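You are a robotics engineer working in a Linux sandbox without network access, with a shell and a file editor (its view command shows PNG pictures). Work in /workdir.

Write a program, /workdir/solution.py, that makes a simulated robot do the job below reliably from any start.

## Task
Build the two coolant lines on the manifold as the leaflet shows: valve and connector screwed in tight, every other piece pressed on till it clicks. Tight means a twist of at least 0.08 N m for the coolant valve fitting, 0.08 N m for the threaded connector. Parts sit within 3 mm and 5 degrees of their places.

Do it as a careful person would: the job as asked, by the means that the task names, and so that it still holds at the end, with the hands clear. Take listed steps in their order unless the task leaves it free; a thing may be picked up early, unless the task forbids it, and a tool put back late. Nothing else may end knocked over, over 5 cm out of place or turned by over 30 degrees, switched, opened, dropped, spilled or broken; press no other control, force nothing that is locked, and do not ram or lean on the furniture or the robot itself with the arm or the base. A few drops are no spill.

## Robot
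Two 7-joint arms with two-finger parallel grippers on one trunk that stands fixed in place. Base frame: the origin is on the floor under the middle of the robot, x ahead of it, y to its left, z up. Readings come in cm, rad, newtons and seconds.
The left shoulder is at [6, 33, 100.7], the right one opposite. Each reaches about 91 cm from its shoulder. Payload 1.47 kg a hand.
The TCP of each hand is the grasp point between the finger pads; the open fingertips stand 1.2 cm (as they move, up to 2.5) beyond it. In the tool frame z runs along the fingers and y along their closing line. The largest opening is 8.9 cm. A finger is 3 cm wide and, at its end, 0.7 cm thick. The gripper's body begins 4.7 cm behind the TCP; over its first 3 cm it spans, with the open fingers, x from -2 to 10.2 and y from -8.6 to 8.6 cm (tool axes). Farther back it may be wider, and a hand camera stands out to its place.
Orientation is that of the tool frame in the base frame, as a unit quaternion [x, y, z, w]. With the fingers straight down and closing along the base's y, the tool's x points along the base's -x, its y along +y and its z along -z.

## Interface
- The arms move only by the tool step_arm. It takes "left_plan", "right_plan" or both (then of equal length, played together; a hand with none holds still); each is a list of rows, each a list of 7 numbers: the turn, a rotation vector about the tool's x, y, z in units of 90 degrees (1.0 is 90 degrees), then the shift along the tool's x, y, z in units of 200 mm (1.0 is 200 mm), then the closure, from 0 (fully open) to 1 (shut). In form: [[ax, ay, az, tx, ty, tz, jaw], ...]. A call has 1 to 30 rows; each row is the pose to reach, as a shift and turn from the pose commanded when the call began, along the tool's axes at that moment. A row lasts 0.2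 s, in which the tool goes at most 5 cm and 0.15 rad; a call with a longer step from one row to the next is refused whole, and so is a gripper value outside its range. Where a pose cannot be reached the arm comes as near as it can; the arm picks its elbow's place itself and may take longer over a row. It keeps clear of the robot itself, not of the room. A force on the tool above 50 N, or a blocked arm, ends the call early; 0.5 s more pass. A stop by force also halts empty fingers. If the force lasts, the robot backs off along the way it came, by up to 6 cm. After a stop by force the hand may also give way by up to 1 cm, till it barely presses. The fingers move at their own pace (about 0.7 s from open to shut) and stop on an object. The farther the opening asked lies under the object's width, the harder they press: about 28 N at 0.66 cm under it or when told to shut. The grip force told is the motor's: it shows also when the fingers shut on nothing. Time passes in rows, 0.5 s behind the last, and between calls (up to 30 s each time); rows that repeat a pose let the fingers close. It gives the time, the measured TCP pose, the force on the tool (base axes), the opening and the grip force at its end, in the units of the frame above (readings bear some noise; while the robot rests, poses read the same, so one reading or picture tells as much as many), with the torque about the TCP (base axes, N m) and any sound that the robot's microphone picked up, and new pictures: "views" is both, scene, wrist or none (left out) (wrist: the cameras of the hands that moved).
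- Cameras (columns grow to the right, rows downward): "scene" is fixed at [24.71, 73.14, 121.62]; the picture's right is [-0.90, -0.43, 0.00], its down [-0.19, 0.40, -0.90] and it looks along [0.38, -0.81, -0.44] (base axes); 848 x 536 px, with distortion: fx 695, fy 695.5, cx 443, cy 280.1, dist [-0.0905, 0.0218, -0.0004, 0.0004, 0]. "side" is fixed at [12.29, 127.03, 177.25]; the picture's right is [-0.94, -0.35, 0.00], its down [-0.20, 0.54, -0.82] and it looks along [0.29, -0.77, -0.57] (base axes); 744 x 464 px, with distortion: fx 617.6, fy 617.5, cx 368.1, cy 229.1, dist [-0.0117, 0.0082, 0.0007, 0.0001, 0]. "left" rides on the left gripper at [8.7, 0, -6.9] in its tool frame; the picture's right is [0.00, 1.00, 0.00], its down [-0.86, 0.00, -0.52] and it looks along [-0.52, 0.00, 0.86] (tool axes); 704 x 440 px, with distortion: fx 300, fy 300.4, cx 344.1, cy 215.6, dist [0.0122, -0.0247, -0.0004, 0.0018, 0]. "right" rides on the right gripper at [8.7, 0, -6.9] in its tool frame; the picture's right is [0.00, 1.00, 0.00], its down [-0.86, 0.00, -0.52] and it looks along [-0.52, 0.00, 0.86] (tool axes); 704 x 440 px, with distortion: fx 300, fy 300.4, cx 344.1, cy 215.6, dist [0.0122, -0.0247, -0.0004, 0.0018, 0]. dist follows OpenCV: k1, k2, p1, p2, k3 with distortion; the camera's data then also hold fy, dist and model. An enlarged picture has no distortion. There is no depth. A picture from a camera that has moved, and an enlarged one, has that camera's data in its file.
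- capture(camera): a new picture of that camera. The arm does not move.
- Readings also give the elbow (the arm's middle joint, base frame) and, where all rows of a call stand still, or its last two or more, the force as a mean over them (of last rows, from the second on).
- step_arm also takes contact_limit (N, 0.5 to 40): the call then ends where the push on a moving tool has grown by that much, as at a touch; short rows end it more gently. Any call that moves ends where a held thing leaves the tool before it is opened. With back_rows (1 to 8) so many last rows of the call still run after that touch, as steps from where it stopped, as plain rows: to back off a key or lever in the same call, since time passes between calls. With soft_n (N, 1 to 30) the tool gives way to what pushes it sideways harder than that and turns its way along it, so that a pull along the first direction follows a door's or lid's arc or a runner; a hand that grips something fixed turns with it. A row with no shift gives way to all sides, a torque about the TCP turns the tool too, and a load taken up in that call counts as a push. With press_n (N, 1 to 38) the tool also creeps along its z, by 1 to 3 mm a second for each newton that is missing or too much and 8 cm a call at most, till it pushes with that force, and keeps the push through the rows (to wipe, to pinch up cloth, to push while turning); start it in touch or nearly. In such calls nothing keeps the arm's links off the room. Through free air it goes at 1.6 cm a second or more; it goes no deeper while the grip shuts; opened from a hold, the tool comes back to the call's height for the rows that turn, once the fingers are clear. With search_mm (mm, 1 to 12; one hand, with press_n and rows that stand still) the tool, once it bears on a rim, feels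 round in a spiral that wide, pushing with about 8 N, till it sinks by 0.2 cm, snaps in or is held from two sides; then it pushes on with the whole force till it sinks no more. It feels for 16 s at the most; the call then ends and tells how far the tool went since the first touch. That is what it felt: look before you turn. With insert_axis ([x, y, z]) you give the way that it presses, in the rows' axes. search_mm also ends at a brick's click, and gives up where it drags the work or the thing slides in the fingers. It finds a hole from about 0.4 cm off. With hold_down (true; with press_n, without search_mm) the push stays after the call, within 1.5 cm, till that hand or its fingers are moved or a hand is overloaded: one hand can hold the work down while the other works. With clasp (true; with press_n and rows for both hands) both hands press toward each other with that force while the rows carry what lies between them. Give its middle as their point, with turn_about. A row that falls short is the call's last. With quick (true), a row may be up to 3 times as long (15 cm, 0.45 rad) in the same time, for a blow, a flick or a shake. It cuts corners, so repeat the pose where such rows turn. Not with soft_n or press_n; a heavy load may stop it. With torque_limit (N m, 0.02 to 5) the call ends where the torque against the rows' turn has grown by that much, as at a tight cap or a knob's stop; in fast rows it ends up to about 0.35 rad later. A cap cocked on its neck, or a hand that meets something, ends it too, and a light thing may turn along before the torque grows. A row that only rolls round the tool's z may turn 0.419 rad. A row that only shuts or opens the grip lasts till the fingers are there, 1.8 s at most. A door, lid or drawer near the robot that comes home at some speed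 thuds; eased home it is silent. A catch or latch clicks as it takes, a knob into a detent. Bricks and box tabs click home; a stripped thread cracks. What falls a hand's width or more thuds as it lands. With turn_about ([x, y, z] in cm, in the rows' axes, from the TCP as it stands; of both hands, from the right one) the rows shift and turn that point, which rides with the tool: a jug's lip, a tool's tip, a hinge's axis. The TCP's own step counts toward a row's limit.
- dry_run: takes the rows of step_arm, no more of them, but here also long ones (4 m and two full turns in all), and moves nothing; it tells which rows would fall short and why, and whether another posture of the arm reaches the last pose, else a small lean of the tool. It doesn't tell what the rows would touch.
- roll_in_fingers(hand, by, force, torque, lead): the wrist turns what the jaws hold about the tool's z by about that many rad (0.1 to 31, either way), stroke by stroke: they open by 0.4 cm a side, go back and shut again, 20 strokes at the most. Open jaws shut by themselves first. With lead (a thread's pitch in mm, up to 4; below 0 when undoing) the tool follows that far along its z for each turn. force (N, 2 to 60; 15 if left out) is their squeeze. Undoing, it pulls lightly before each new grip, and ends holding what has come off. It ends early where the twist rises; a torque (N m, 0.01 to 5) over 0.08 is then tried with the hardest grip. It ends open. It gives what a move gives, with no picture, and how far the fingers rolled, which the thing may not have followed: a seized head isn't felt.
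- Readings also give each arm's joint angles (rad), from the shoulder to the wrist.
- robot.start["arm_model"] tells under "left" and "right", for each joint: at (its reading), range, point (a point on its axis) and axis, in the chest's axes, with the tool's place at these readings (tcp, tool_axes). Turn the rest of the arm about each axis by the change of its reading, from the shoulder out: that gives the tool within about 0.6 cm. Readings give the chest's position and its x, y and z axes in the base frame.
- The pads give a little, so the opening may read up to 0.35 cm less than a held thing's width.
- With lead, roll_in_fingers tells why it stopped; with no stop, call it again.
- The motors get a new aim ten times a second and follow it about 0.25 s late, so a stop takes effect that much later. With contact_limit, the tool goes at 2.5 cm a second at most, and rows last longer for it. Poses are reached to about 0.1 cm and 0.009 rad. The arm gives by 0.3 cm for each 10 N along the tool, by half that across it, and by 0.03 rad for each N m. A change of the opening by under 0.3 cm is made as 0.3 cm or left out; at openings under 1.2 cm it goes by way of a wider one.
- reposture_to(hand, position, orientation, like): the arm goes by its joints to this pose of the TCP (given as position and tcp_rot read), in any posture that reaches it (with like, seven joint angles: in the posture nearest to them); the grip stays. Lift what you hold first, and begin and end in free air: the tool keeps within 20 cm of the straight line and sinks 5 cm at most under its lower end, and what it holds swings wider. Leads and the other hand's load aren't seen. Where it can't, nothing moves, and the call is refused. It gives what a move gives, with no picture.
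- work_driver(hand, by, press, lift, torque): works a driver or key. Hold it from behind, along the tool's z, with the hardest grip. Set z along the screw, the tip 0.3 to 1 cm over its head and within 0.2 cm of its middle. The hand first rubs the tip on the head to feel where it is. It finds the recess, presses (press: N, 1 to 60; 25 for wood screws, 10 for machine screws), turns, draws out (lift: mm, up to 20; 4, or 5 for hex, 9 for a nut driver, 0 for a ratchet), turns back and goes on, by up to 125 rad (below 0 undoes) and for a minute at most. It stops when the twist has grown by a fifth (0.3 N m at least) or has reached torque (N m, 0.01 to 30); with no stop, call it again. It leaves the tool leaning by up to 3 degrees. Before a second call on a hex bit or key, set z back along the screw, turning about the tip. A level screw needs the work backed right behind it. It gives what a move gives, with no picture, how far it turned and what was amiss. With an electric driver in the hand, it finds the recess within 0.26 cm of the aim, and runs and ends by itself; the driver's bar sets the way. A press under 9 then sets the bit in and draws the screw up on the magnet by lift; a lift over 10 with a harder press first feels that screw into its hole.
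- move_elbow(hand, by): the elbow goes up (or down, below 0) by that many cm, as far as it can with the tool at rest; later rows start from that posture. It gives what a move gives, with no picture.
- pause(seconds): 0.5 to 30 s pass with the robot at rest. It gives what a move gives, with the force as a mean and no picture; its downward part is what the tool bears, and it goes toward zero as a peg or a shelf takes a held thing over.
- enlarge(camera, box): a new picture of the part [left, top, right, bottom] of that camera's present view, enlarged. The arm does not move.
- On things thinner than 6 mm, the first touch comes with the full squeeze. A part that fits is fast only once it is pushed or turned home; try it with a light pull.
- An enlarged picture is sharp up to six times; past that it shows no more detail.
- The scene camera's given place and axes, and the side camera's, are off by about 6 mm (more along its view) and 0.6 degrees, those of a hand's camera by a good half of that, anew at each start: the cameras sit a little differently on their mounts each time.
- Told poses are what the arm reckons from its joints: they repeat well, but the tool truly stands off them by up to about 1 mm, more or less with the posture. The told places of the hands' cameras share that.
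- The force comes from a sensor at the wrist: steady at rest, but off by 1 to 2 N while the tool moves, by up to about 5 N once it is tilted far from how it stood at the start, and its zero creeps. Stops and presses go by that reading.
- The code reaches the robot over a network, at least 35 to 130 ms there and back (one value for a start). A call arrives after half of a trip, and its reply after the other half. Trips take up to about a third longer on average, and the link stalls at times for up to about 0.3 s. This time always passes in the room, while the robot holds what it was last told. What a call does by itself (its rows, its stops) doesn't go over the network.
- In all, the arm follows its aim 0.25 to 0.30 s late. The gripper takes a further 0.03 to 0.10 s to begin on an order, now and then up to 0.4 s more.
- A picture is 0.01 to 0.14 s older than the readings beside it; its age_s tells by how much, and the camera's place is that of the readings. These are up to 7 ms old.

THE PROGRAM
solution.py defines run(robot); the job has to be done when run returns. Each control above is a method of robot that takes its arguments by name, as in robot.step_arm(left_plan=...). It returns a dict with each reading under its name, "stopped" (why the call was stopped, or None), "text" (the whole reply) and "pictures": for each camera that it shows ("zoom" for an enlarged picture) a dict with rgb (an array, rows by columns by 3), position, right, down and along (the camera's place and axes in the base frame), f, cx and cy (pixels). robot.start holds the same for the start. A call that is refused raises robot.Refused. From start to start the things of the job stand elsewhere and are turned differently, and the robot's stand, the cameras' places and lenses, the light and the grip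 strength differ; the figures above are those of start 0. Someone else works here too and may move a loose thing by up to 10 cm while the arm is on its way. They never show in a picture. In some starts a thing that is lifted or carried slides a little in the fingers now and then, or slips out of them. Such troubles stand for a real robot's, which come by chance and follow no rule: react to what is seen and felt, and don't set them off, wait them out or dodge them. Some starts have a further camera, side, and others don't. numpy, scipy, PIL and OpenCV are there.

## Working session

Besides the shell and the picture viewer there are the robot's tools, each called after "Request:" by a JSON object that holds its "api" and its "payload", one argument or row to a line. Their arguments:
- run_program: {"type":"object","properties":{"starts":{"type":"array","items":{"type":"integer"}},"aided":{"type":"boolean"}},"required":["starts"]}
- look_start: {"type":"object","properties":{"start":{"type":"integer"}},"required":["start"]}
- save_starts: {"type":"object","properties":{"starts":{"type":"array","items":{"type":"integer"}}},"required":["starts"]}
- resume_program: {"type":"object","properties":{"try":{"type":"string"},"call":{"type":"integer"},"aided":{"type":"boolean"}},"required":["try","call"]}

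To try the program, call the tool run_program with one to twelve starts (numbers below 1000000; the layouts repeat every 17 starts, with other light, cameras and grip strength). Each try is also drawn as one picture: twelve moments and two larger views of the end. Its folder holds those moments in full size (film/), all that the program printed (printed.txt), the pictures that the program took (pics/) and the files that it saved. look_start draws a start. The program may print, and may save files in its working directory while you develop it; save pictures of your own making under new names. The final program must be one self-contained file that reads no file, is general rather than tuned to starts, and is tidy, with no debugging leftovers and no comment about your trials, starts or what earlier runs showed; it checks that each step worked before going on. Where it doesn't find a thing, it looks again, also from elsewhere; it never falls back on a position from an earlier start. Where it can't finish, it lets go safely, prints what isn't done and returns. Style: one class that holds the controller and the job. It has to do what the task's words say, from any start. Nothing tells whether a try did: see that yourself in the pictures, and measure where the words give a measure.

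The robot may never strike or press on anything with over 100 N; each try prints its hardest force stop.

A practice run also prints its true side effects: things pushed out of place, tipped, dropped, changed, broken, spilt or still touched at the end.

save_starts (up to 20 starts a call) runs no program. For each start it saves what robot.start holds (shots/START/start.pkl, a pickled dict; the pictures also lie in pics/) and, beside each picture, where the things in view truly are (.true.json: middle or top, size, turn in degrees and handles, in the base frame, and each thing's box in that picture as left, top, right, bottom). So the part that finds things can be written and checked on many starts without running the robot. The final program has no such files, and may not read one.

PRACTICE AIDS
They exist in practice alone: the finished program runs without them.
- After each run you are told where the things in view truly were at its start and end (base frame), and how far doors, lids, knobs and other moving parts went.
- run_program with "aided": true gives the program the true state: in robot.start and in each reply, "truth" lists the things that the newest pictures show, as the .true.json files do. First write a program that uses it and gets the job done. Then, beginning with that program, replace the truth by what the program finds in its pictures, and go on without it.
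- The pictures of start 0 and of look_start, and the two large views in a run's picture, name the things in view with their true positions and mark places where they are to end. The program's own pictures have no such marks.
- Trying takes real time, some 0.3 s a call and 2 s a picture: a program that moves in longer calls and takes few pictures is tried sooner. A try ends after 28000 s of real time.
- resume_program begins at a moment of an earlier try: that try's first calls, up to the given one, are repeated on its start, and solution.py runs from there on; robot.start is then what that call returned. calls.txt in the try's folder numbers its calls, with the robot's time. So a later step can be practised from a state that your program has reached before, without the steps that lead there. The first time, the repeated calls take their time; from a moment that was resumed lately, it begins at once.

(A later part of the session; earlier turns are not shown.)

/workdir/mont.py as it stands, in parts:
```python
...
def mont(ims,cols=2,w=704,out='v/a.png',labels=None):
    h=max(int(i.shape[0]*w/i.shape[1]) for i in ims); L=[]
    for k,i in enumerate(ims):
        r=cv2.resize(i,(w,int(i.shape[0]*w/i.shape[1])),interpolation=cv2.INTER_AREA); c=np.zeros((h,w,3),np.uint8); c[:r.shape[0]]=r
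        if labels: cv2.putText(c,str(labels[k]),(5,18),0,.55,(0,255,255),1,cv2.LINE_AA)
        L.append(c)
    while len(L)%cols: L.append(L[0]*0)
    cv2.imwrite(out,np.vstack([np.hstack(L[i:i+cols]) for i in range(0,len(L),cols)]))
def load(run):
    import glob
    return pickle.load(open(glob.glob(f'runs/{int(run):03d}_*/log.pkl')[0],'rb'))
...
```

```bash
cd /workdir && cat tr.py mont.py rect.py e5.py && ls shots/0 shots/0/pics && cat shots/0/pics/*scene*.true.json | head -150
```

```text
import json,glob
def truth(s):
    out=[]
    for f in sorted(glob.glob(f'shots/{s}/pics/*.true.json')):
        for t in json.load(open(f))['things']:
            t={k:v for k,v in t.items() if k!='box'}
            if t not in out: out.append(t)
    return out
if __name__=='__main__':
  for s in range(17):
    print('==',s)
    for t in sorted(truth(s),key=lambda t:t['name']):
        if s==0 or any(k in t['name'] for k in ('hose','nozzle','valve','conn','branch','manif')):
            print('  ',t['name'][:14].ljust(14),t['centre'],t['yaw'],t['tilt'],t['foot_top_z'] if s<2 else '', {k:v for k,v in t.items() if k not in('name','centre','yaw','tilt','foot_top_z','size')} or '', t['size'] if s==0 else '')
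import cv2,numpy as np,pickle,sys
def mont(ims,cols=2,w=704,out='v/a.png',labels=None):
    h=max(int(i.shape[0]*w/i.shape[1]) for i in ims); L=[]
    for k,i in enumerate(ims):
        r=cv2.resize(i,(w,int(i.shape[0]*w/i.shape[1])),interpolation=cv2.INTER_AREA); c=np.zeros((h,w,3),np.uint8); c[:r.shape[0]]=r
        if labels: cv2.putText(c,str(labels[k]),(5,18),0,.55,(0,255,255),1,cv2.LINE_AA)
        L.append(c)
    while len(L)%cols: L.append(L[0]*0)
    cv2.imwrite(out,np.vstack([np.hstack(L[i:i+cols]) for i in range(0,len(L),cols)]))
def load(run):
    import glob
    return pickle.load(open(glob.glob(f'runs/{int(run):03d}_*/log.pkl')[0],'rb'))
if __name__=='__main__':
    L=load(sys.argv[1]); idx=eval(sys.argv[2]) if len(sys.argv)>2 and sys.argv[2]!='all' else range(len(L))
    mont([L[i]['rgb'][:,:,::-1] for i in idx],int(sys.argv[3]) if len(sys.argv)>3 else 2,int(sys.argv[4]) if len(sys.argv)>4 else 704,labels=[(i,L[i]['tag']) for i in idx])
import cv2,numpy as np
def proj(pic,P):
    A=np.array([pic['right'],pic['down'],pic['along']]); q=(np.asarray(P)-pic['position'])@A.T
    x=q[...,0]/q[...,2]; y=q[...,1]/q[...,2]
    if 'dist' in pic:
        k1,k2,p1,p2,k3=pic['dist']; r=x*x+y*y; g=1+k1*r+k2*r*r+k3*r**3
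        x,y=x*g+2*p1*x*y+p2*(r+2*x*x),y*g+p1*(r+2*y*y)+2*p2*x*y
    return np.stack([pic['cx']+pic['f']*x,pic['cy']+pic.get('fy',pic['f'])*y],-1)
def rect(pic,O,U,V,ur,vr,s=100,grid=.5):
    u=np.arange(ur[0]*s,ur[1]*s)/s; v=np.arange(vr[1]*s,vr[0]*s,-1)/s
    P=np.array(O)+u[None,:,None]*np.array(U)+v[:,None,None]*np.array(V)
    m=proj(pic,P).astype(np.float32)
    im=cv2.remap(np.ascontiguousarray(pic['rgb'][:,:,::-1]),m[...,0],m[...,1],cv2.INTER_LINEAR)
    o=im.copy()
    if grid:
      for a in np.arange(np.ceil(ur[0]/grid)*grid,ur[1],grid):
        x=int(round((a-ur[0])*s)); cv2.line(o,(x,0),(x,im.shape[0]),(255,255,255),1)
      for a in np.arange(np.ceil(vr[0]/grid)*grid,vr[1],grid):
        y=int(round((vr[1]-a)*s)); cv2.line(o,(0,y),(im.shape[1],y),(255,255,255),1)
      im=cv2.addWeighted(im,.7,o,.3,0)
      for a in range(int(np.ceil(ur[0])),int(ur[1])+1): cv2.putText(im,str(a),(int((a-ur[0])*s)+2,im.shape[0]-4),0,.45,(0,255,255),1)
      for a in range(int(np.ceil(vr[0])),int(vr[1])+1): cv2.putText(im,str(a),(2,int((vr[1]-a)*s)-2),0,.45,(0,255,255),1)
    return im
def run(robot):
    x=X(robot); h='left'
    port=np.array([61.97,8.78,75.6])
    def look(tag):
        x.up(robot.capture(camera='scene')); tr(x,['valve'])
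    R=pickR([1,0,0],0); p=port+[0,0,3.75+TIP]
    x.go(h,port+[0,0,9],R,jaw=1-3/8.9); x.go(h,p,R,step=1); x.grip(h,0); x.show(h)
    for dz in (.15,.3,.45,.7):
        x.go(h,p+[0,0,dz],R,hold=2); x.show(h,'lift'); look('')
    x.go(h,p+[0,0,.7],Rz(105)@R,hold=2); x.show(h,'ccw'); look('')
    press(x,h,[0,0,-1],6,search_mm=2); look('')
    x.grip(h,3); look('')
    for tq in (.05,.1,.15,.2,.25,.3,.4):
        x.up(robot.roll_in_fingers(hand=h,by=25 if tq<.06 else 1.5,force=15,torque=tq,lead=1.4)); x.show(h,'roll %g'%tq); look('roll')
shots/0:
pics
start.pkl

shots/0/pics:
000_left.json
000_left.png
000_left.true.json
000_right.json
000_right.png
000_right.true.json
000_scene.json
000_scene.png
000_scene.true.json
000_side.json
000_side.png
000_side.true.json
{"time_s": 0.0, "things": [{"name": "coolant valve fitting", "centre": [52.1, 17.0, 72.9], "size": [2.2, 3.2, 5.4], "yaw": -149.0, "tilt": 90, "foot_top_z": [71.5, 74.4], "box": [424, 402, 455, 439]}, {"name": "threaded connector", "centre": [61.8, -3.1, 73.0], "size": [2.2, 1.9, 3.6], "yaw": 103.0, "tilt": 90, "foot_top_z": [72.0, 73.9], "box": [438, 316, 453, 331]}, {"name": "short hose piece", "centre": [60.2, -6.9, 73.0], "size": [2.0, 2.0, 4.3], "yaw": 15.0, "tilt": 91, "foot_top_z": [72.0, 74.1], "box": [446, 307, 477, 322]}, {"name": "two-way branch", "centre": [63.4, 23.3, 73.9], "size": [5.5, 2.0, 4.5], "yaw": 179.0, "tilt": 95, "foot_top_z": [72.7, 75.1], "box": [295, 399, 343, 440]}, {"name": "round nozzle", "centre": [68.2, 15.7, 72.8], "size": [2.0, 2.0, 3.2], "yaw": -95.0, "tilt": 106, "foot_top_z": [71.1, 74.4], "box": [320, 376, 338, 393]}, {"name": "round nozzle", "centre": [60.0, 14.8, 72.8], "size": [2.0, 2.0, 3.2], "yaw": 27.0, "tilt": 106, "foot_top_z": [71.1, 74.4], "box": [374, 380, 400, 405]},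 {"name": "long hose piece", "centre": [74.7, 11.9, 73.0], "size": [2.0, 2.0, 7.7], "yaw": 12.0, "tilt": 90, "foot_top_z": [72.0, 74.0], "box": [275, 344, 333, 364]}, {"name": "flat nozzle", "centre": [54.9, 10.9, 72.8], "size": [3.4, 2.0, 3.6], "yaw": -21.0, "tilt": 105, "foot_top_z": [71.3, 74.2], "box": [424, 379, 461, 400]}, {"name": "hose board", "centre": [62.0, -17.3, 73.0], "size": [13.2, 15.0, 2.1], "yaw": -90.0, "tilt": 0, "foot_top_z": [72.0, 74.1], "box": [416, 260, 534, 316]}, {"name": "hose board", "centre": [64.1, 27.7, 73.0], "size": [13.2, 15.0, 2.1], "yaw": -92.0, "tilt": 0, "foot_top_z": [72.0, 74.1], "box": [204, 396, 389, 516]}, {"name": "knurled chuck nut", "centre": [58.2, 41.7, 74.3], "size": [4.2, 4.2, 2.6], "yaw": -90.0, "tilt": 0, "foot_top_z": [73.0, 75.6], "box": [232, 520, 284, 573]}, {"name": "spares box", "centre": [62.0, -32.8, 74.2], "size": [10.0, 6.5, 4.5], "yaw": 4.0, "tilt": 0, "foot_top_z": [72.0, 76.5], "box": [479, 219, 544, 264]}, {"name": "depth stop", "centre": [64.8, 41.7, 74.5], "size": [1.7, 1.7, 3.0], "yaw": -90.0, "tilt": 0, "foot_top_z": [73.0, 76.0], "box": [190, 501, 213, 534]}, {"name": "chuck parts board", "centre": [64.0, 41.7, 73.2], "size": [7.2, 19.0, 2.5], "yaw": -90.0, "tilt": 0, "foot_top_z": [72.0, 74.5], "box": [110, 478, 317, 573]}, {"name": "long steel blank", "centre": [70.6, 41.7, 77.2], "size": [1.2, 1.2, 8.5], "yaw": -90.0, "tilt": 0, "foot_top_z": [73.0, 81.5], "box": [139, 440, 164, 505]}, {"name": "spares box", "centre": [63.0, -41.8, 74.2], "size": [10.0, 6.5, 4.5], "yaw": -3.0, "tilt": 0, "foot_top_z": [72.0, 76.5], "box": [492, 202, 555, 242]}]}
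```

View /workdir/start0/pics/000_scene.png

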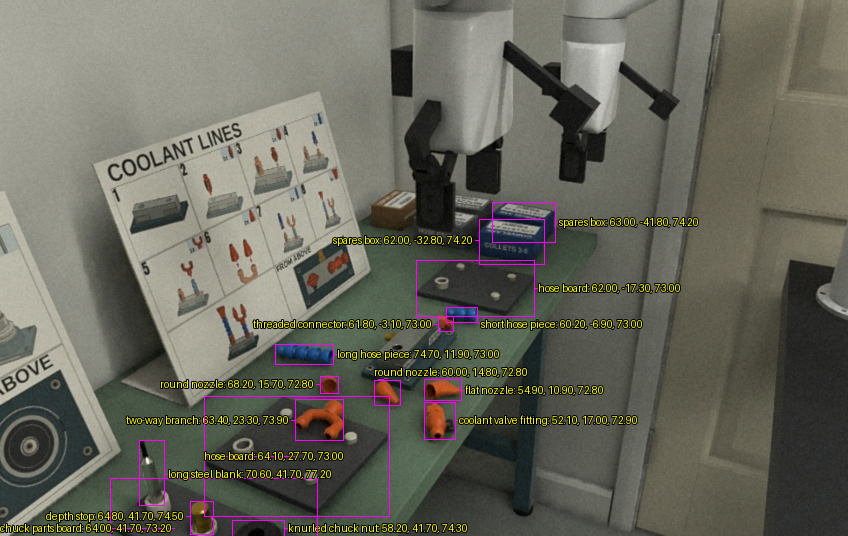

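View /workdir/shots/0/pics/000_left.png

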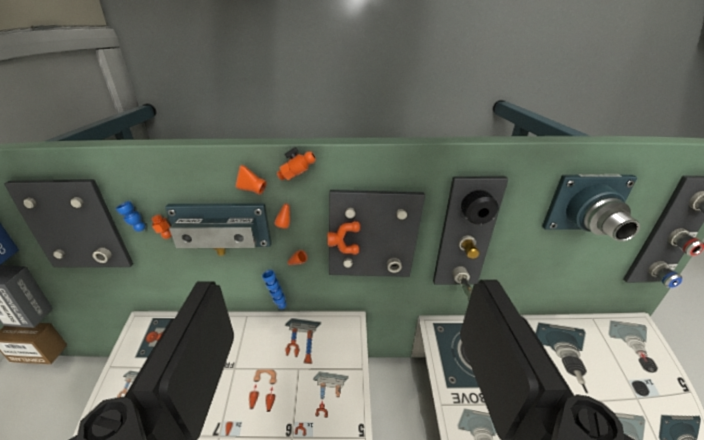

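```bash
cd /workdir && python3 tr.py | cut -c1-80 | awk '{printf "%s;", $0} /==/{print ""}' | sed 's/  */ /g' | cut -c1-900
```

```text
== 0;
 chuck parts bo [64.0, 41.7, 73.2] -90.0 0 [72.0, 74.5] [7.2, 19.0, 2.5]; coolant valve [52.1, 17.0, 72.9] -149.0 90 [71.5, 74.4] [2.2, 3.2, 5.4]; depth stop [64.8, 41.7, 74.5] -90.0 0 [73.0, 76.0] [1.7, 1.7, 3.0]; flat nozzle [54.9, 10.9, 72.8] -21.0 105 [71.3, 74.2] [3.4, 2.0, 3.6]; hose board [62.0, -17.3, 73.0] -90.0 0 [72.0, 74.1] [13.2, 15.0, 2.1]; hose board [64.1, 27.7, 73.0] -92.0 0 [72.0, 74.1] [13.2, 15.0, 2.1]; knurled chuck [58.2, 41.7, 74.3] -90.0 0 [73.0, 75.6] [4.2, 4.2, 2.6]; long hose piec [74.7, 11.9, 73.0] 12.0 90 [72.0, 74.0] [2.0, 2.0, 7.7]; long steel bla [70.6, 41.7, 77.2] -90.0 0 [73.0, 81.5] [1.2, 1.2, 8.5]; round nozzle [68.2, 15.7, 72.8] -95.0 106 [71.1, 74.4] [2.0, 2.0, 3.2]; round nozzle [60.0, 14.8, 72.8] 27.0 106 [71.1, 74.4] [2.0, 2.0, 3.2]; short hose pie [60.2, -6.9, 73.0] 15.0 91 [72.0, 74.1] [2.0, 2.0, 4.3]; spares box [62.0, -32.8, 74.2] 4.0 0 [72.0,
 coolant valve [56.3, 18.9, 72.9] -36.0 90 [71.5, 74.4] ; flat nozzle [61.0, 10.2, 72.8] 169.0 105 [71.3, 74.2] ; hose board [68.5, -18.3, 73.0] -105.0 0 [72.0, 74.1] ; hose board [66.6, 27.1, 73.0] -96.0 0 [72.0, 74.1] ; long hose piec [66.8, -5.8, 73.0] -60.0 90 [71.7, 74.3] ; round nozzle [61.5, 3.9, 72.8] 82.0 106 [70.9, 74.6] ; round nozzle [57.5, -20.4, 72.8] 177.0 106 [70.9, 74.6] ; short hose pie [73.4, 11.2, 73.0] 24.0 91 [71.5, 74.4] ; threaded conne [57.2, -4.4, 73.0] 69.0 90 [72.0, 73.9] ; two-way branch [80.6, 18.2, 72.9] 7.0 95 [71.7, 74.1] ;== 2;
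 coolant valve [74.0, 21.5, 72.9] -178.0 90 ; flat nozzle [71.9, -7.4, 72.8] 49.0 105 ; hose board [62.0, 22.7, 73.0] -90.0 0 ; hose board [60.0, -20.5, 73.0] -93.0 0 ; long hose piec [74.2, -14.6, 73.0] -159.0 90 ; round nozzle [50.4, -7.4, 72.8] -168.0 106 ; round nozzle [60.7, -21.9, 73.8] 33.0 106 ; short hose pie [62.5, -9.6, 73.0] -134.0 91 ; threaded conne [56.1, -3.8, 73.0] -156.0 90 ; two-way branch [67.1, 5.6, 73.2] -179.0 86 ;== 3;
 coolant valve [73.9, 11.1, 72.9] -41.0 90 ; flat nozzle [68.7, -8.8, 72.8] 119.0 105 ; hose board [64.2, 12.3, 73.0] -100.0 0 ; hose board [61.3, -33.7, 73.0] -102.0 0 ; long hose piec [63.1, -35.0, 74.0] 167.0 90 ; round nozzle [74.5, -10.4, 72.8] -81.0 106 ; round nozzle [71.8, -22.2, 72.8] 173.0 106 ; short hose pie [53.5, 13.8, 73.0] 158.0 91 ; threaded conne [69.7, -14.0, 73.0] 147.0 90 ; two-way branch [54.1, -20.4, 72.9] 113.0 95 ;== 4;
 coolant valve [46.7, -33.5, 73.2] -39.0 90 ; flat nozzle [46.8, -51.5, 72.8] -150.0 105 ; hose board [38.4, -57.6, 73.0] -139.0 0 ; hose board [65.3, -27.3, 73.0] -136.0 0 ; long hose piec [35.8, -51.5, 74.0] 50.0 90 ; round nozzle [58.3, -31.5, 72.8] -134.0 106 ; round nozzle [41.2, -42.8, 72.8] -51.0 106 ; short hose pie [50.4, -24.8, 73.0] 81.0 91 ; threaded conne [33.3, -60.8, 74.0] 44.0 90 ; two-way branch [62.1, -39.1, 72.9] -52.0 95 ;== 5;
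 coolant valve [67.5, 4.1, 73.1] 25.0 78 ; flat nozzle [75.2, -14.8, 72.8] 111.0 105 ; hose board [67.0, -27.3, 73.0] -90.0 0 ; hose board [67.0, 17.7, 73.0] -90.0 0 ; long hose piec [66.6, -15.5, 73.0] -38.0 90 ; round nozzle [56.8, 4.6, 72.8] 99.0 106 ; round nozzle [68.6, -17.5, 72.8] 159.0 106 ; short hose pie [57.0, 9.9, 73.0] -97.0 91 ; threaded conne [71.7, -35.9, 73.0] 123.0 90 ; two-way branch [79.1, 11.8, 72.9] 73.0 95 ;== 6;
 coolant valve [53.2, -23.7, 72.9] -142.0 90 ; flat nozzle [43.2, -36.9, 72.9] 127.0 95 ; hose board [39.5, -49.2, 73.0] -138.0 0 ; hose board [69.0, -20.6, 73.0] -136.0 0 ; long hose piec [24.5, -51.0, 73.0] 32.0 90 ; round nozzle [62.1, -26.5, 72.8] 33.0 106 ; round nozzle [37.2, -45.2, 73.8] 67.0 106 ; short hose pie [55.4, -42.8, 73.0] 41.0 91 ; threaded conne [42.0, -65.1, 73.0] -131.0 90 ; two-way branch [57.5, -37.6, 73.1] 132.0 86 ;== 7;
 coolant valve [60.4, -43.7, 72.9] 101.0 90 ; flat nozzle [52.3, -20.7, 72.8] -139.0 105 ; hose board [44.8, -57.1, 73.0] -131.0 0 ; hose board [67.0, -20.7, 73.0] -135.0 0 ; long hose piec [50.3, -50.1, 73.5] 120.0 103 ; round nozzle [73.0, -30.8, 72.8] 15.0 106 ; round nozzle [46.6, -54.7, 73.8] 39.0 106 ; short hose pie [72.8, -13.3, 73.0] 37.0 91 ; threaded conne [64.4, -31.4, 73.0] 99.0 90 ; two-way branch [60.0, -29.2, 72.9] -100.0 95 ;== 8;
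 coolant valve [64.3, 4.4, 72.9] 70.0 90 ; flat nozzle [72.5, -6.4, 72.8] -81.0 105 ; hose board [71.5, -25.0, 73.0] -83.0 0 ; hose board [60.1, 19.1, 73.0] -91.0 0 ; long hose piec [70.0, -11.9, 73.0] 13.0 90 ; round nozzle [60.4, 21.6, 73.8] -81.0 106 ; round nozzle [80.1, -20.9, 72.8] -29.0 106 ; short hose pie [53.1, 18.1, 74.0] -60.0 90 ; threaded conne [74.4, -13.5, 73.0] 2.0 90 ; two-way branch [74.0, 19.4, 72.9] 176.0 95 ;== 9;
 coolant valve [45.8, -30.6, 72.9] -44.0 90 ; flat nozzle [60.8, -34.3, 72.8] -16.0 105 ; hose board [35.8, -53.1, 73.0] -139.0 0 ; hose board [67.0, -20.7, 73.0] -135.0 0 ; long hose piec [47.7, -57.8, 73.0] 103.0 90 ; round nozzle [47.0, -25.7, 72.8] 135.0 106 ; round nozzle [44.1, -63.7, 72.8] -73.0 106 ; short hose pie [73.7, -32.3, 73.0] -173.0 91 ; threaded conne [46.2, -52.9, 73.2] -80.0 70 ; two-way branch [45.1, -43.8, 72.9] -111.0 95 ;== 10;
 coolant valve [69.5, -1.0, 73.9] 99.0 90 ; flat nozzle [79.5, -12.5, 72.8] -120.0 105 ; hose board [65.0, -16.5, 73.0] -87.0 0 ; long hose piec [67.4, -26.8, 73.0] -121.0 90 ; round nozzle [57.8, 9.5, 72.8] -179.0 106 ; round nozzle [78.3, -18.9, 72.8] -81.0 106 ; short hose pie [70.2, -5.8, 73.0] -179.0 91 ; threaded conne [73.9, -15.6, 73.0] -20.0 90 ; two-way branch [82.6, 21.5, 73.1] -77.0 86 ;== 11;
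 coolant valve [63.0, 24.9, 73.5] 92.0 61 ; flat nozzle [67.5, -21.3, 73.8] -52.0 105 ; hose board [62.2, -22.3, 73.0] -92.0 0 ; hose board [69.5, 19.4, 73.0] -70.0 0 ; long hose piec [56.5, -24.0, 74.0] -118.0 90 ; round nozzle [71.6, 2.2, 72.8] -59.0 106 ; round nozzle [76.8, -28.5, 72.8] -26.0 106 ; short hose pie [55.7, -4.1, 73.0] 123.0 91 ; threaded conne [75.6, -2.8, 73.0] -38.0 90 ; two-way branch [71.6, -2.4, 72.9] -66.0 95 ;== 12;
 coolant valve [68.2, -10.2, 72.9] -158.0 90 ; flat nozzle [77.1, -37.2, 72.8] -146.0 105 ; hose board [62.5, 13.1, 73.0] -87.0 0 ; hose board [61.3, -32.0, 73.0] -86.0 0 ; long hose piec [72.6, -30.3, 73.0] 147.0 90 ; round nozzle [62.9, 4.0, 72.8] -132.0 106 ; round nozzle [64.4, -24.0, 72.8] -31.0 106 ; short hose pie [53.4, 19.9, 73.4] 150.0 78 ; threaded conne [63.5, -19.4, 73.0] -73.0 90 ; two-way branch [53.4, -13.2, 72.9] -1.0 95 ;== 13;
 coolant valve [74.1, 16.3, 73.3] -68.0 80 ; flat nozzle [71.0, -18.8, 72.8] 137.0 105 ; hose board [65.2, 19.0, 73.0] -93.0 0 ; hose board [63.0, -28.5, 73.0] -95.0 0 ; long hose piec [53.4, -37.3, 73.0] 87.0 90 ; round nozzle [59.8, 4.2, 72.8] 155.0 106 ; round nozzle [63.5, -17.0, 72.8] -121.0 106 ; short hose pie [65.1, 10.6, 73.4] -155.0 112 ; threaded conne [73.9, -24.9, 73.0] 0.0 90 ; two-way branch [61.7, 19.0, 73.9] 108.0 95 ;== 14;
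 coolant valve [62.6, 16.4, 72.9] 22.0 90 ; flat nozzle [78.8, -16.3, 72.8] 11.0 105 ; hose board [67.7, 28.3, 73.0] -94.0 0 ; hose board [67.0, -17.3, 73.0] -90.0 0 ; long hose piec [76.3, -22.8, 73.0] 86.0 90 ; round nozzle [79.1, 33.1, 72.8] 59.0 106 ; round nozzle [65.4, -3.1, 72.8] 66.0 106 ; short hose pie [57.2, 35.5, 73.0] 75.0 91 ; threaded conne [61.4, -0.9, 73.0] 161.0 90 ; two-way branch [76.9, -3.9, 72.9] -122.0 95 ;== 15;
 coolant valve [73.4, 8.6, 72.9] 13.0 90 ; flat nozzle [61.3, 6.0, 72.8] 95.0 105 ; hose board [67.0, -17.3, 73.0] -90.0 0 ; hose board [67.0, 27.7, 73.0] -90.0 0 ; long hose piec [64.6, -4.8, 73.0] -135.0 90 ; round nozzle [76.7, 12.8, 72.8] -167.0 106 ; round nozzle [75.0, -26.6, 72.8] 41.0 106 ; short hose pie [60.2, 15.2, 73.0] 141.0 91 ; threaded conne [57.6, 6.1, 73.0] -122.0 90 ; two-way branch [71.5, -3.6, 72.9] 104.0 95 ;== 16;
 coolant valve [54.7, 0.0, 72.9] 88.0 90 ; flat nozzle [58.9, -30.3, 72.9] 86.0 95 ; hose board [63.9, -23.1, 73.0] -115.0 0 ; hose board [60.0, 17.4, 73.0] -86.0 0 ; long hose piec [56.7, -10.1, 73.0] 168.0 90 ; round nozzle [77.1, 13.9, 72.8] -65.0 106 ; round nozzle [71.9, -3.9, 72.8] 152.0 106 ; short hose pie [72.9, -10.4, 73.0] 20.0 91 ; threaded conne [75.6, 9.2, 73.0] 55.0 90 ; two-way branch [63.0, 15.9, 74.0] 140.0 90 ;
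```

```bash
cd /workdir && python3 mont.py 4 'range(8)' 3 520 && python3 - <<'E'
import pickle,cv2,numpy as np
from mont import mont
ims=[];lab=[]
for s in range(17):
    st=pickle.load(open(f'shots/{s}/start.pkl','rb'))
    ims.append(st['pictures']['right']['rgb'][:,:,::-1]); lab.append((s,st['right_position'],st['left_position']))
mont(ims,4,480,'v/b.png',lab)
E
```

```text
(no output)
```

View /workdir/v/a.png

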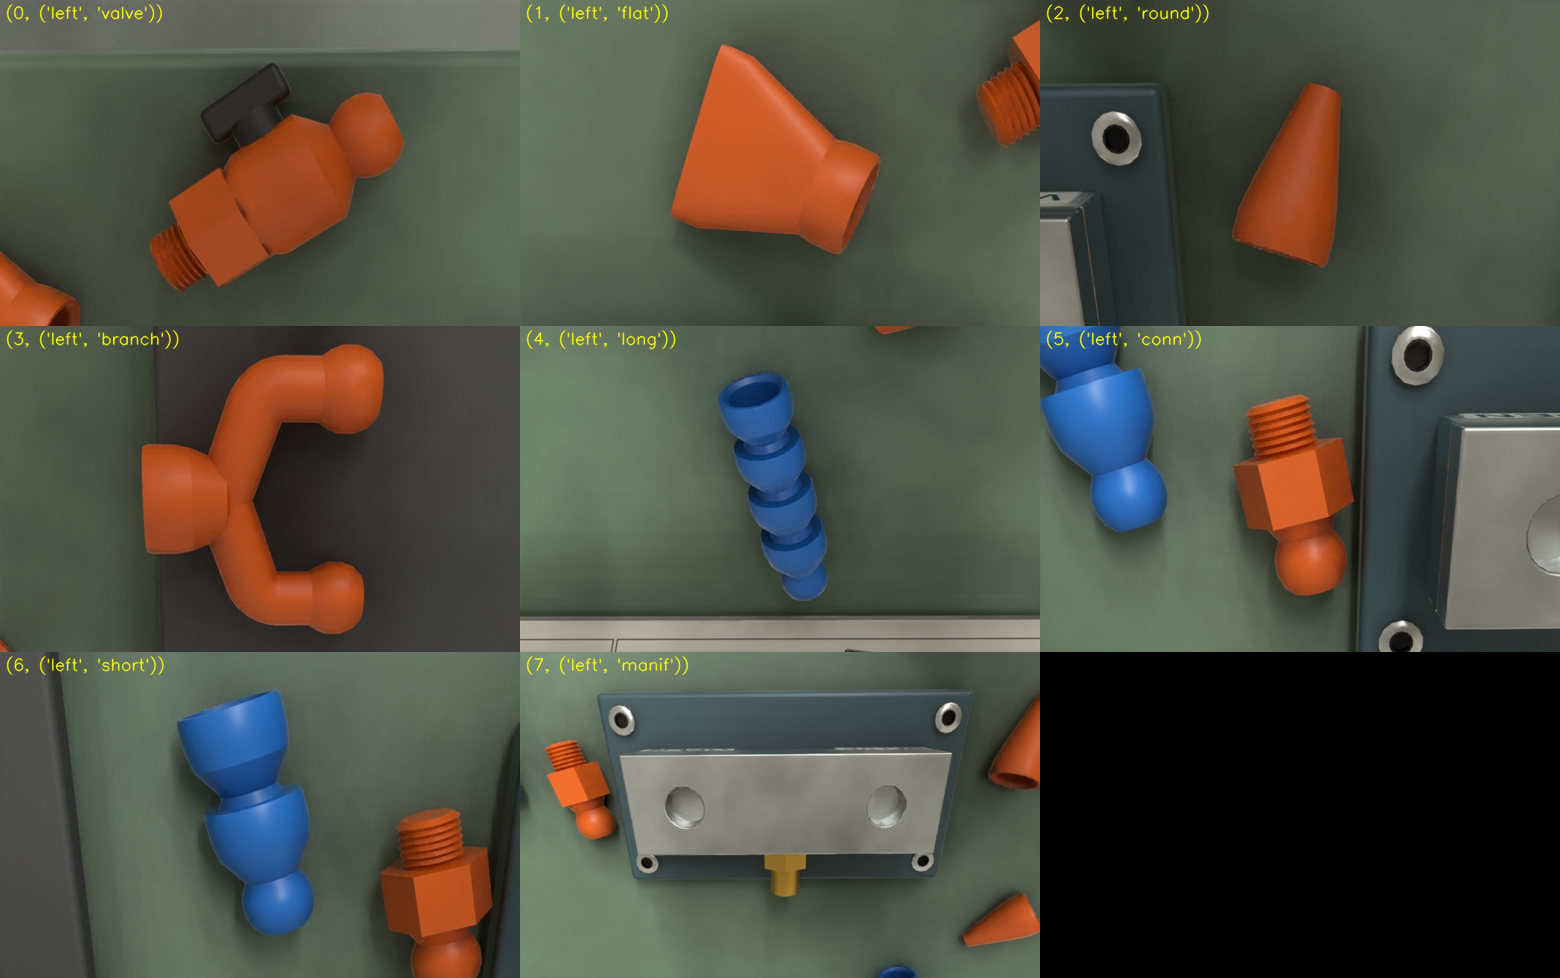

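View /workdir/v/b.png

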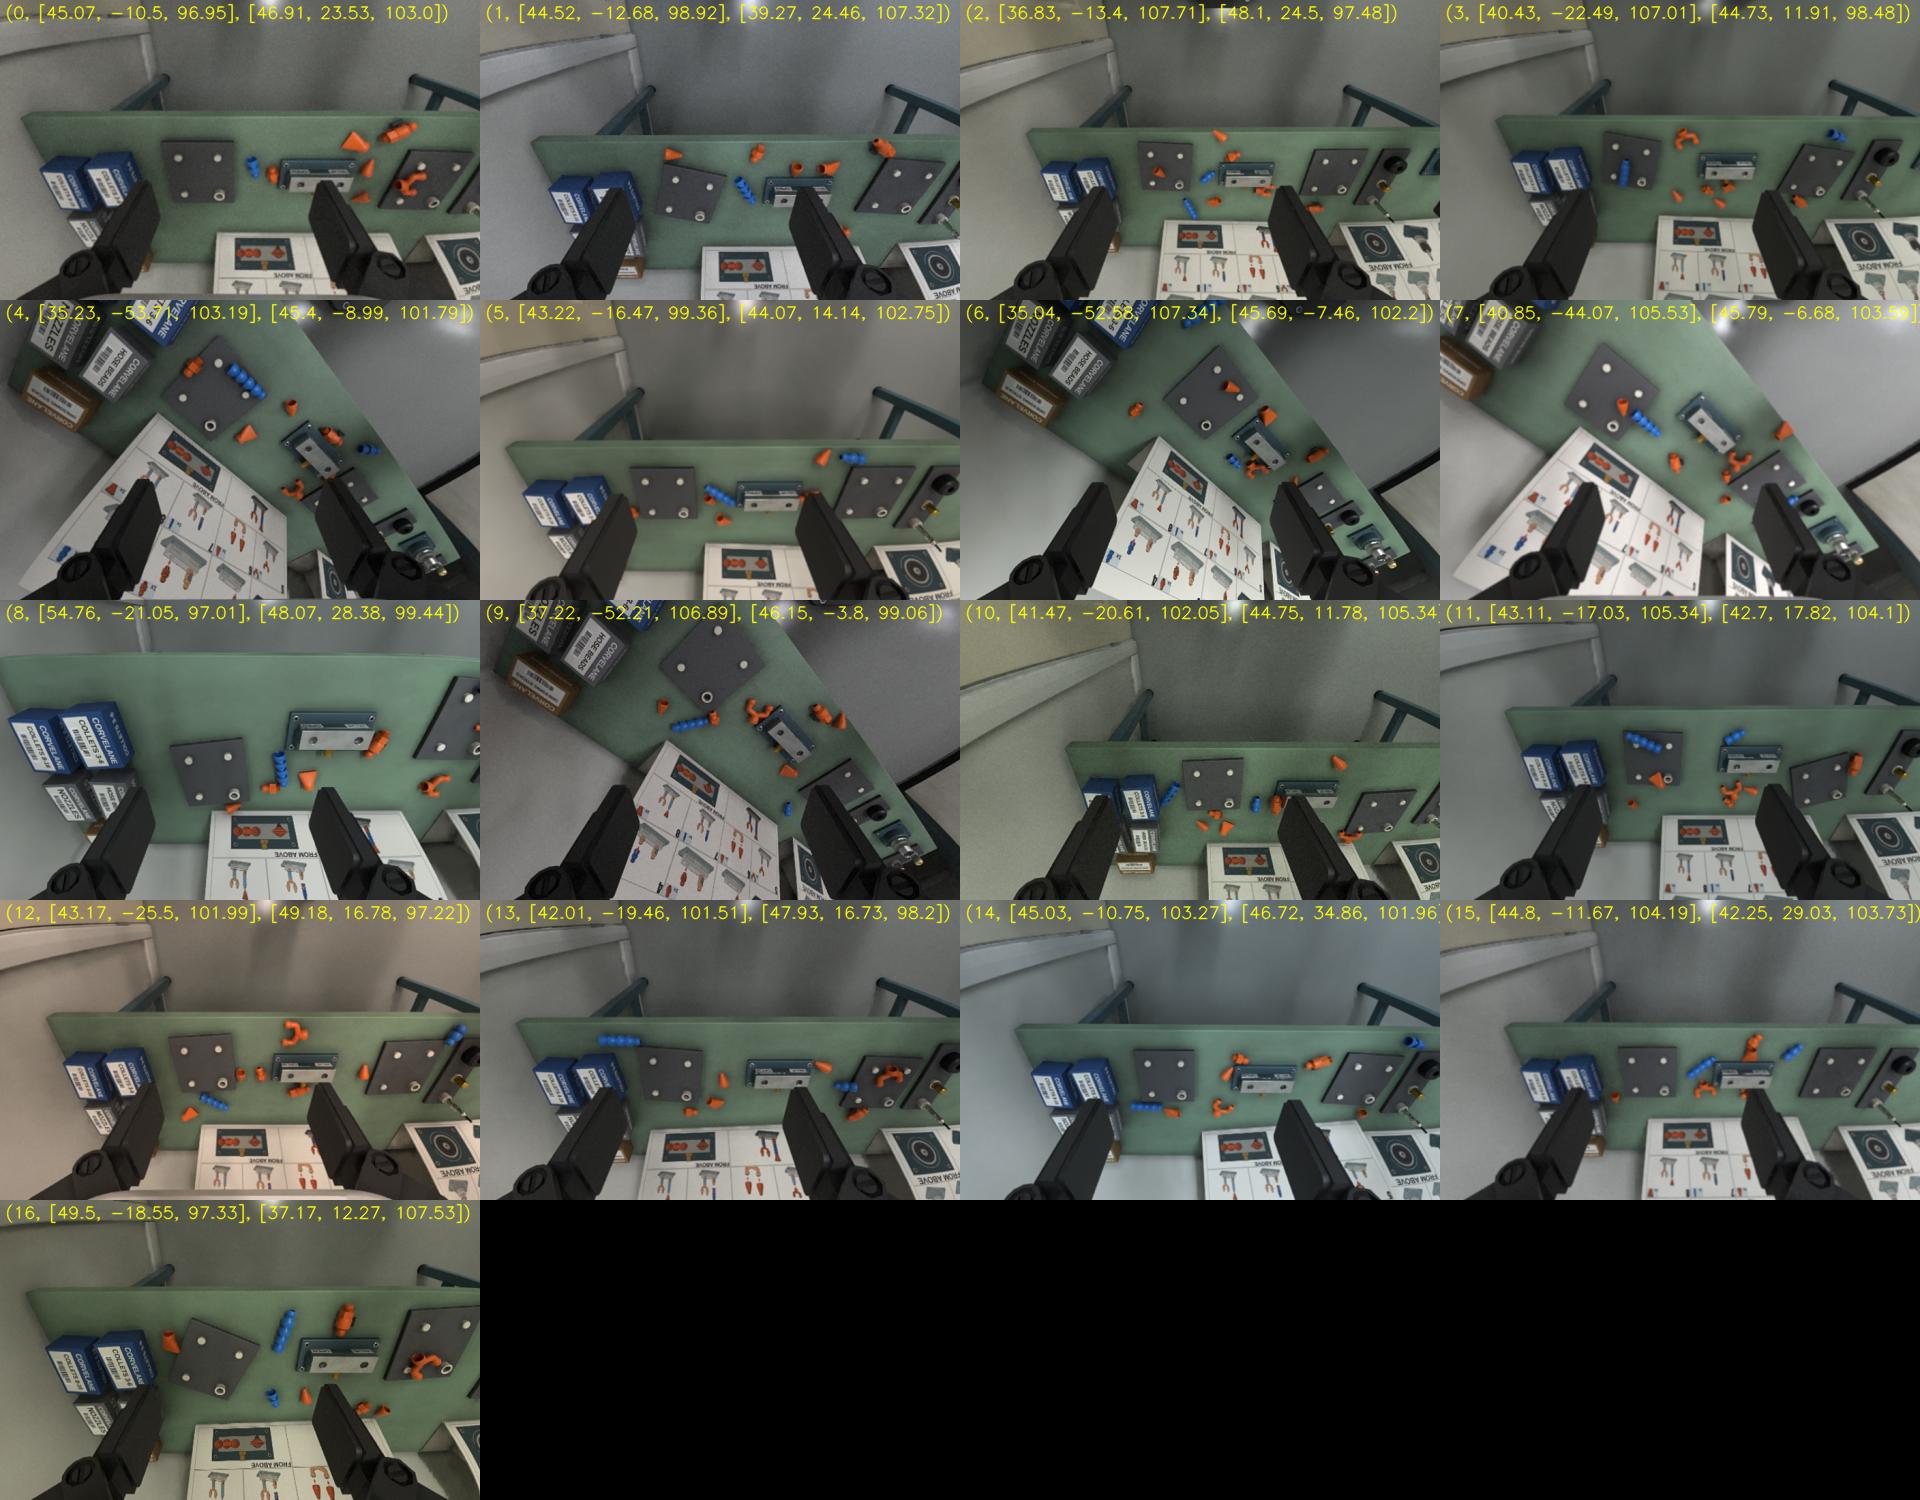

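```bash
cd /workdir && python3 - <<'E'
from mont import load
L=load(4)
for p in L[:9]:
    print(p['tag'],p['rgb'].shape,{k:v for k,v in p.items() if k not in('rgb','st','tag')}); print('   ',p['st']['left_position'],p['st']['left_tcp_rot'])
import pickle
st=pickle.load(open('shots/4/start.pkl','rb')); print(st.keys()); print(st['text'][:1500])
for s in range(17):
    st=pickle.load(open(f'shots/{s}/start.pkl','rb')); print(s,[(k,p['rgb'].shape[:2],p['f'],p.get('model'),p.get('dist'),p['position']) for k,p in st['pictures'].items() if k in('left','scene')], 'side' in st['pictures'])
E
ls runs/018_start0; head -30 runs/018_start0/calls.txt | cut -c1-200
```

```text
('left', 'valve') (442, 704, 3) {'position': array([49.47, 17.11, 90.88]), 'right': array([ 0.0016,  1.    , -0.0015]), 'down': array([ 8.555e-01, -6.000e-04,  5.179e-01]), 'along': array([ 0.5179, -0.0021, -0.8555]), 'f': 1117.4, 'cx': 355.1, 'cy': 687.6, 'age_s': 0.019}
    [58.1, 16.99, 83.94] [0.001, 1.0, 0.0, 0.0]
('left', 'flat') (442, 704, 3) {'position': array([52.26, 11.03, 90.96]), 'right': array([ 1.5e-03,  1.0e+00, -3.0e-04]), 'down': array([ 0.856 , -0.0012,  0.517 ]), 'along': array([ 0.517 , -0.0011, -0.856 ]), 'f': 1129.8, 'cx': 355.3, 'cy': 694.5, 'age_s': 0.023}
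    [60.91, 10.89, 84.05] [0.0, 1.0, 0.001, 0.0]
('left', 'round') (442, 704, 3) {'position': array([57.38, 15.02, 90.89]), 'right': array([ 0.0017,  1.    , -0.0022]), 'down': array([ 8.555e-01, -3.000e-04,  5.178e-01]), 'along': array([ 0.5178, -0.0027, -0.8555]), 'f': 1123.3, 'cx': 361.0, 'cy': 691.8, 'age_s': 0.02}
    [66.03, 14.9, 83.98] [0.001, 1.0, 0.0, 0.0]
('left', 'branch') (442, 704, 3) {'position': array([60.65, 23.3 , 90.96]), 'right': array([-0.0048,  1.    , -0.0027]), 'down': array([0.8554, 0.0055, 0.518 ]), 'along': array([ 5.180e-01,  1.000e-04, -8.554e-01]), 'f': 1066.9, 'cx': 342.9, 'cy': 646.9, 'age_s': 0.046}
    [69.29, 23.16, 84.05] [-0.002, 1.0, -0.001, 0.0]
('left', 'long') (442, 704, 3) {'position': array([61.38, 12.14, 90.85]), 'right': array([ 0.001,  1.   , -0.001]), 'down': array([ 8.561e-01, -3.000e-04,  5.168e-01]), 'along': array([ 0.5168, -0.0015, -0.8561]), 'f': 974.4, 'cx': 364.4, 'cy': 123.7, 'age_s': 0.025}
    [70.03, 12.09, 83.91] [0.0, 1.0, 0.001, -0.001]
('left', 'conn') (442, 704, 3) {'position': array([59.18, -3.1 , 91.03]), 'right': array([ 4.e-04,  1.e+00, -2.e-03]), 'down': array([8.553e-01, 7.000e-04, 5.182e-01]), 'along': array([ 0.5182, -0.002 , -0.8553]), 'f': 1117.4, 'cx': 347.9, 'cy': 691.3, 'age_s': 0.036}
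    [67.83, -3.19, 84.11] [0.0, 1.0, 0.0, 0.001]
('left', 'short') (442, 704, 3) {'position': array([57.39, -6.68, 90.82]), 'right': array([ 9.0e-04,  1.0e+00, -3.4e-03]), 'down': array([0.8554, 0.001 , 0.5179]), 'along': array([ 0.5179, -0.0034, -0.8554]), 'f': 1117.4, 'cx': 359.2, 'cy': 676.5, 'age_s': 0.033}
    [66.06, -6.82, 83.92] [0.0, 1.0, -0.001, 0.001]
('left', 'manif') (442, 704, 3) {'position': array([59.45,  5.02, 90.95]), 'right': array([ 0.0012,  1.    , -0.0032]), 'down': array([8.558e-01, 6.000e-04, 5.173e-01]), 'along': array([ 0.5173, -0.0034, -0.8558]), 'f': 543.2, 'cx': 351.1, 'cy': 418.5, 'age_s': 0.028}
    [68.12, 4.92, 84.01] [0.0, 1.0, -0.001, 0.0]
('left', 'board') (440, 704, 3) {'position': array([55.35, 27.08, 93.05]), 'right': array([ 0.0012,  1.    , -0.0019]), 'down': array([0.8554, 0.    , 0.518 ]), 'along': array([ 0.518 , -0.0023, -0.8554]), 'f': 300.0, 'cx': 344.1, 'cy': 215.6, 'fy': 300.4, 'dist': array([ 0.0122, -0.0247, -0.0004,  0.0018,  0.    ]), 'model': 'radial', 'age_s': 0.02}
    [64.02, 26.99, 86.15] [0.0, 1.0, -0.001, 0.001]
dict_keys(['stopped', 'text', 'clock', 'left_position', 'left_tcp_rot', 'left_ft_force', 'left_ft_torque', 'left_gripper_width', 'left_gripper_force', 'left_joint angles', 'left_elbow', 'right_position', 'right_tcp_rot', 'right_ft_force', 'right_ft_torque', 'right_gripper_width', 'right_gripper_force', 'right_joint angles', 'right_elbow', 'chest position', 'chest axes', 'pictures', 'arm_model'])
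clock: 0.0
left_position: [45.4, -8.99, 101.79]
left_tcp_rot: [-0.001, 1.0, 0.0, 0.0]
left_ft_force: [0.0, 0.0, 0.0]
left_ft_torque: [0.0, 0.0, 0.0]
left_gripper_width: 8.89
left_gripper_force: 0.0
left_joint angles: [0.735, 0.347, 0.105, 1.449, -0.037, 1.347, -2.3]
left_elbow: [16.69, 22.59, 126.52]
right_position: [35.23, -53.71, 103.19]
right_tcp_rot: [0.0, 1.0, 0.0, 0.0]
right_ft_force: [0.0, 0.0, 0.0]
right_ft_torque: [0.0, 0.0, 0.0]
right_gripper_width: 8.89
right_gripper_force: 0.0
right_joint angles: [-0.949, -0.428, 0.278, 2.251, 0.117, 1.306, 2.414]
right_elbow: [2.81, -26.0, 129.5]
chest position: [0.0, -0.0, 100.71]
chest axes: [[1.0, 0.0004, 0.0], [-0.0004, 1.0, 0.0], [0.0, 0.0, 1.0]]
0 [('scene', (536, 848), 695.0, 'radial', array([-0.0905,  0.0218, -0.0004,  0.0004,  0.    ]), array([ 24.71,  73.14, 121.62])), ('left', (440, 704), 300.0, 'radial', array([ 0.0122, -0.0247, -0.0004,  0.0018,  0.    ]), array([ 38.24,  23.64, 109.88]))] True
1 [('scene', (536, 848), 695.0, 'radial', array([-0.0905,  0.0218, -0.0004,  0.0004,  0.    ]), array([ 42.86,  77.22, 113.71])), ('left', (440, 704), 300.0, 'radial', array([ 0.0122, -0.0247, -0.0004,  0.0018,  0.    ]), array([ 30.67,  24.37, 114.24]))] True
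2 [('scene', (536, 848), 695.0, 'radial', array([-0.0905,  0.0218, -0.0004,  0.0004,  0.    ]), array([  8.21,  65.22, 105.86])), ('left', (440, 704), 300.0, 'radial', array([ 0.0122, -0.0247, -0.0004,  0.0018,  0.    ]), array([ 39.41,  24.62, 104.36]))] True
3 [('scene', (536, 848), 695.0, 'radial', array([-0.0905,  0.0218, -0.0004,  0.0004,  0.    ]), array([ 19.53,  95.49, 119.48])), ('left', (440, 704), 300.0, 'radial', array([ 0.0122, -0.0247, -0.0004,  0.0018,  0.    ]), array([ 36.04,  12.04, 105.36]))] True
4 [('scene', (536, 848), 695.0, 'radial', array([-0.0905,  0.0218, -0.0004,  0.0004,  0.    ]), array([ 72.35,  64.54, 127.15])), ('left', (440, 704), 300.0, 'radial', array([ 0.0122, -0.0247, -0.0004,  0.0018,  0.    ]), array([ 36.8 ,  -9.07, 108.7 ]))] True
5 [('scene', (536, 848), 695.0, 'radial', array([-0.0905,  0.0218, -0.0004,  0.0004,  0.    ]), array([  5.83,  94.44, 115.42])), ('left', (440, 704), 300.0, 'radial', array([ 0.0122, -0.0247, -0.0004,  0.0018,  0.    ]), array([ 35.49,  14.1 , 109.66]))] True
6 [('scene', (536, 848), 695.0, 'radial', array([-0.0905,  0.0218, -0.0004,  0.0004,  0.    ]), array([ 43.82,  44.18, 105.09])), ('left', (440, 704), 300.0, 'radial', array([ 0.0122, -0.0247, -0.0004,  0.0018,  0.    ]), array([ 37.11,  -7.45, 109.12]))] True
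7 [('scene', (536, 848), 695.0, 'radial', array([-0.0905,  0.0218, -0.0004,  0.0004,  0.    ]), array([ 72.66,  46.93, 102.87])), ('left', (440, 704), 300.0, 'radial', array([ 0.0122, -0.0247, -0.0004,  0.0018,  0.    ]), array([ 37.04,  -6.66, 110.49]))] True
8 [('scene', (536, 848), 695.0, 'radial', array([-0.0905,  0.0218, -0.0004,  0.0004,  0.    ]), array([ -2.99, 100.28, 122.63])), ('left', (440, 704), 300.0, 'radial', array([ 0.0122, -0.0247, -0.0004,  0.0018,  0.    ]), array([ 39.46,  28.31, 106.34]))] True
9 [('scene', (536, 848), 695.0, 'radial', array([-0.0905,  0.0218, -0.0004,  0.0004,  0.    ]), array([ 79.36,  36.42, 113.43])), ('left', (440, 704), 300.0, 'radial', array([ 0.0122, -0.0247, -0.0004,  0.0018,  0.    ]), array([ 37.51,  -3.75, 105.99]))] True
10 [('scene', (536, 848), 695.0, 'radial', array([-0.0905,  0.0218, -0.0004,  0.0004,  0.    ]), array([ 28.04,  71.7 , 115.72])), ('left', (440, 704), 300.0, 'radial', array([ 0.0122, -0.0247, -0.0004,  0.0018,  0.    ]), array([ 36.18,  11.79, 112.26]))] True
11 [('scene', (536, 848), 695.0, 'radial', array([-0.0905,  0.0218, -0.0004,  0.0004,  0.    ]), array([ -1.47,  54.57, 109.99])), ('left', (440, 704), 300.0, 'radial', array([ 0.0122, -0.0247, -0.0004,  0.0018,  0.    ]), array([ 33.95,  17.83, 111.03]))] True
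12 [('scene', (536, 848), 695.0, 'radial', array([-0.0905,  0.0218, -0.0004,  0.0004,  0.    ]), array([-18.5 ,  78.57, 125.39])), ('left', (440, 704), 300.0, 'radial', array([ 0.0122, -0.0247, -0.0004,  0.0018,  0.    ]), array([ 40.63,  16.81, 104.16]))] True
13 [('scene', (536, 848), 695.0, 'radial', array([-0.0905,  0.0218, -0.0004,  0.0004,  0.    ]), array([  9.23,  92.44, 133.58])), ('left', (440, 704), 300.0, 'radial', array([ 0.0122, -0.0247, -0.0004,  0.0018,  0.    ]), array([ 39.24,  16.63, 105.11]))] True
14 [('scene', (536, 848), 695.0, 'radial', array([-0.0905,  0.0218, -0.0004,  0.0004,  0.    ]), array([  6.76,  70.2 , 106.13])), ('left', (440, 704), 300.0, 'radial', array([ 0.0122, -0.0247, -0.0004,  0.0018,  0.    ]), array([ 38.02,  34.78, 108.87]))] True
15 [('scene', (536, 848), 695.0, 'radial', array([-0.0905,  0.0218, -0.0004,  0.0004,  0.    ]), array([ 20.73,  69.  , 106.9 ])), ('left', (440, 704), 300.0, 'radial', array([ 0.0122, -0.0247, -0.0004,  0.0018,  0.    ]), array([ 33.53,  28.98, 110.65]))] True
16 [('scene', (536, 848), 695.0, 'radial', array([-0.0905,  0.0218, -0.0004,  0.0004,  0.    ]), array([  6.15,  92.92, 123.65])), ('left', (440, 704), 300.0, 'radial', array([ 0.0122, -0.0247, -0.0004,  0.0018,  0.    ]), array([ 28.6 ,  12.25, 114.43]))] True
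calls.txt
film
film.png
pics
printed.txt
solution.py
1 2.1 s step_arm
2 3.5 s step_arm
3 7.0 s reposture_to
4 10.6 s reposture_to
5 14.4 s step_arm
6 15.6 s step_arm
7 17.2 s step_arm
8 21.4 s step_arm
9 24.4 s step_arm
10 25.5 s step_arm
11 26.6 s step_arm
12 26.7 s enlarge
13 26.8 s capture
14 38.5 s step_arm
15 38.6 s enlarge
16 38.7 s capture
17 41.0 s step_arm
18 41.0 s enlarge
19 41.1 s capture
20 43.2 s step_arm
21 43.3 s enlarge
22 43.4 s capture
23 44.6 s step_arm
24 45.9 s step_arm
25 46.0 s enlarge
26 46.1 s capture
27 49.3 s step_arm
28 50.5 s step_arm
29 51.7 s step_arm
30 52.9 s step_arm
```

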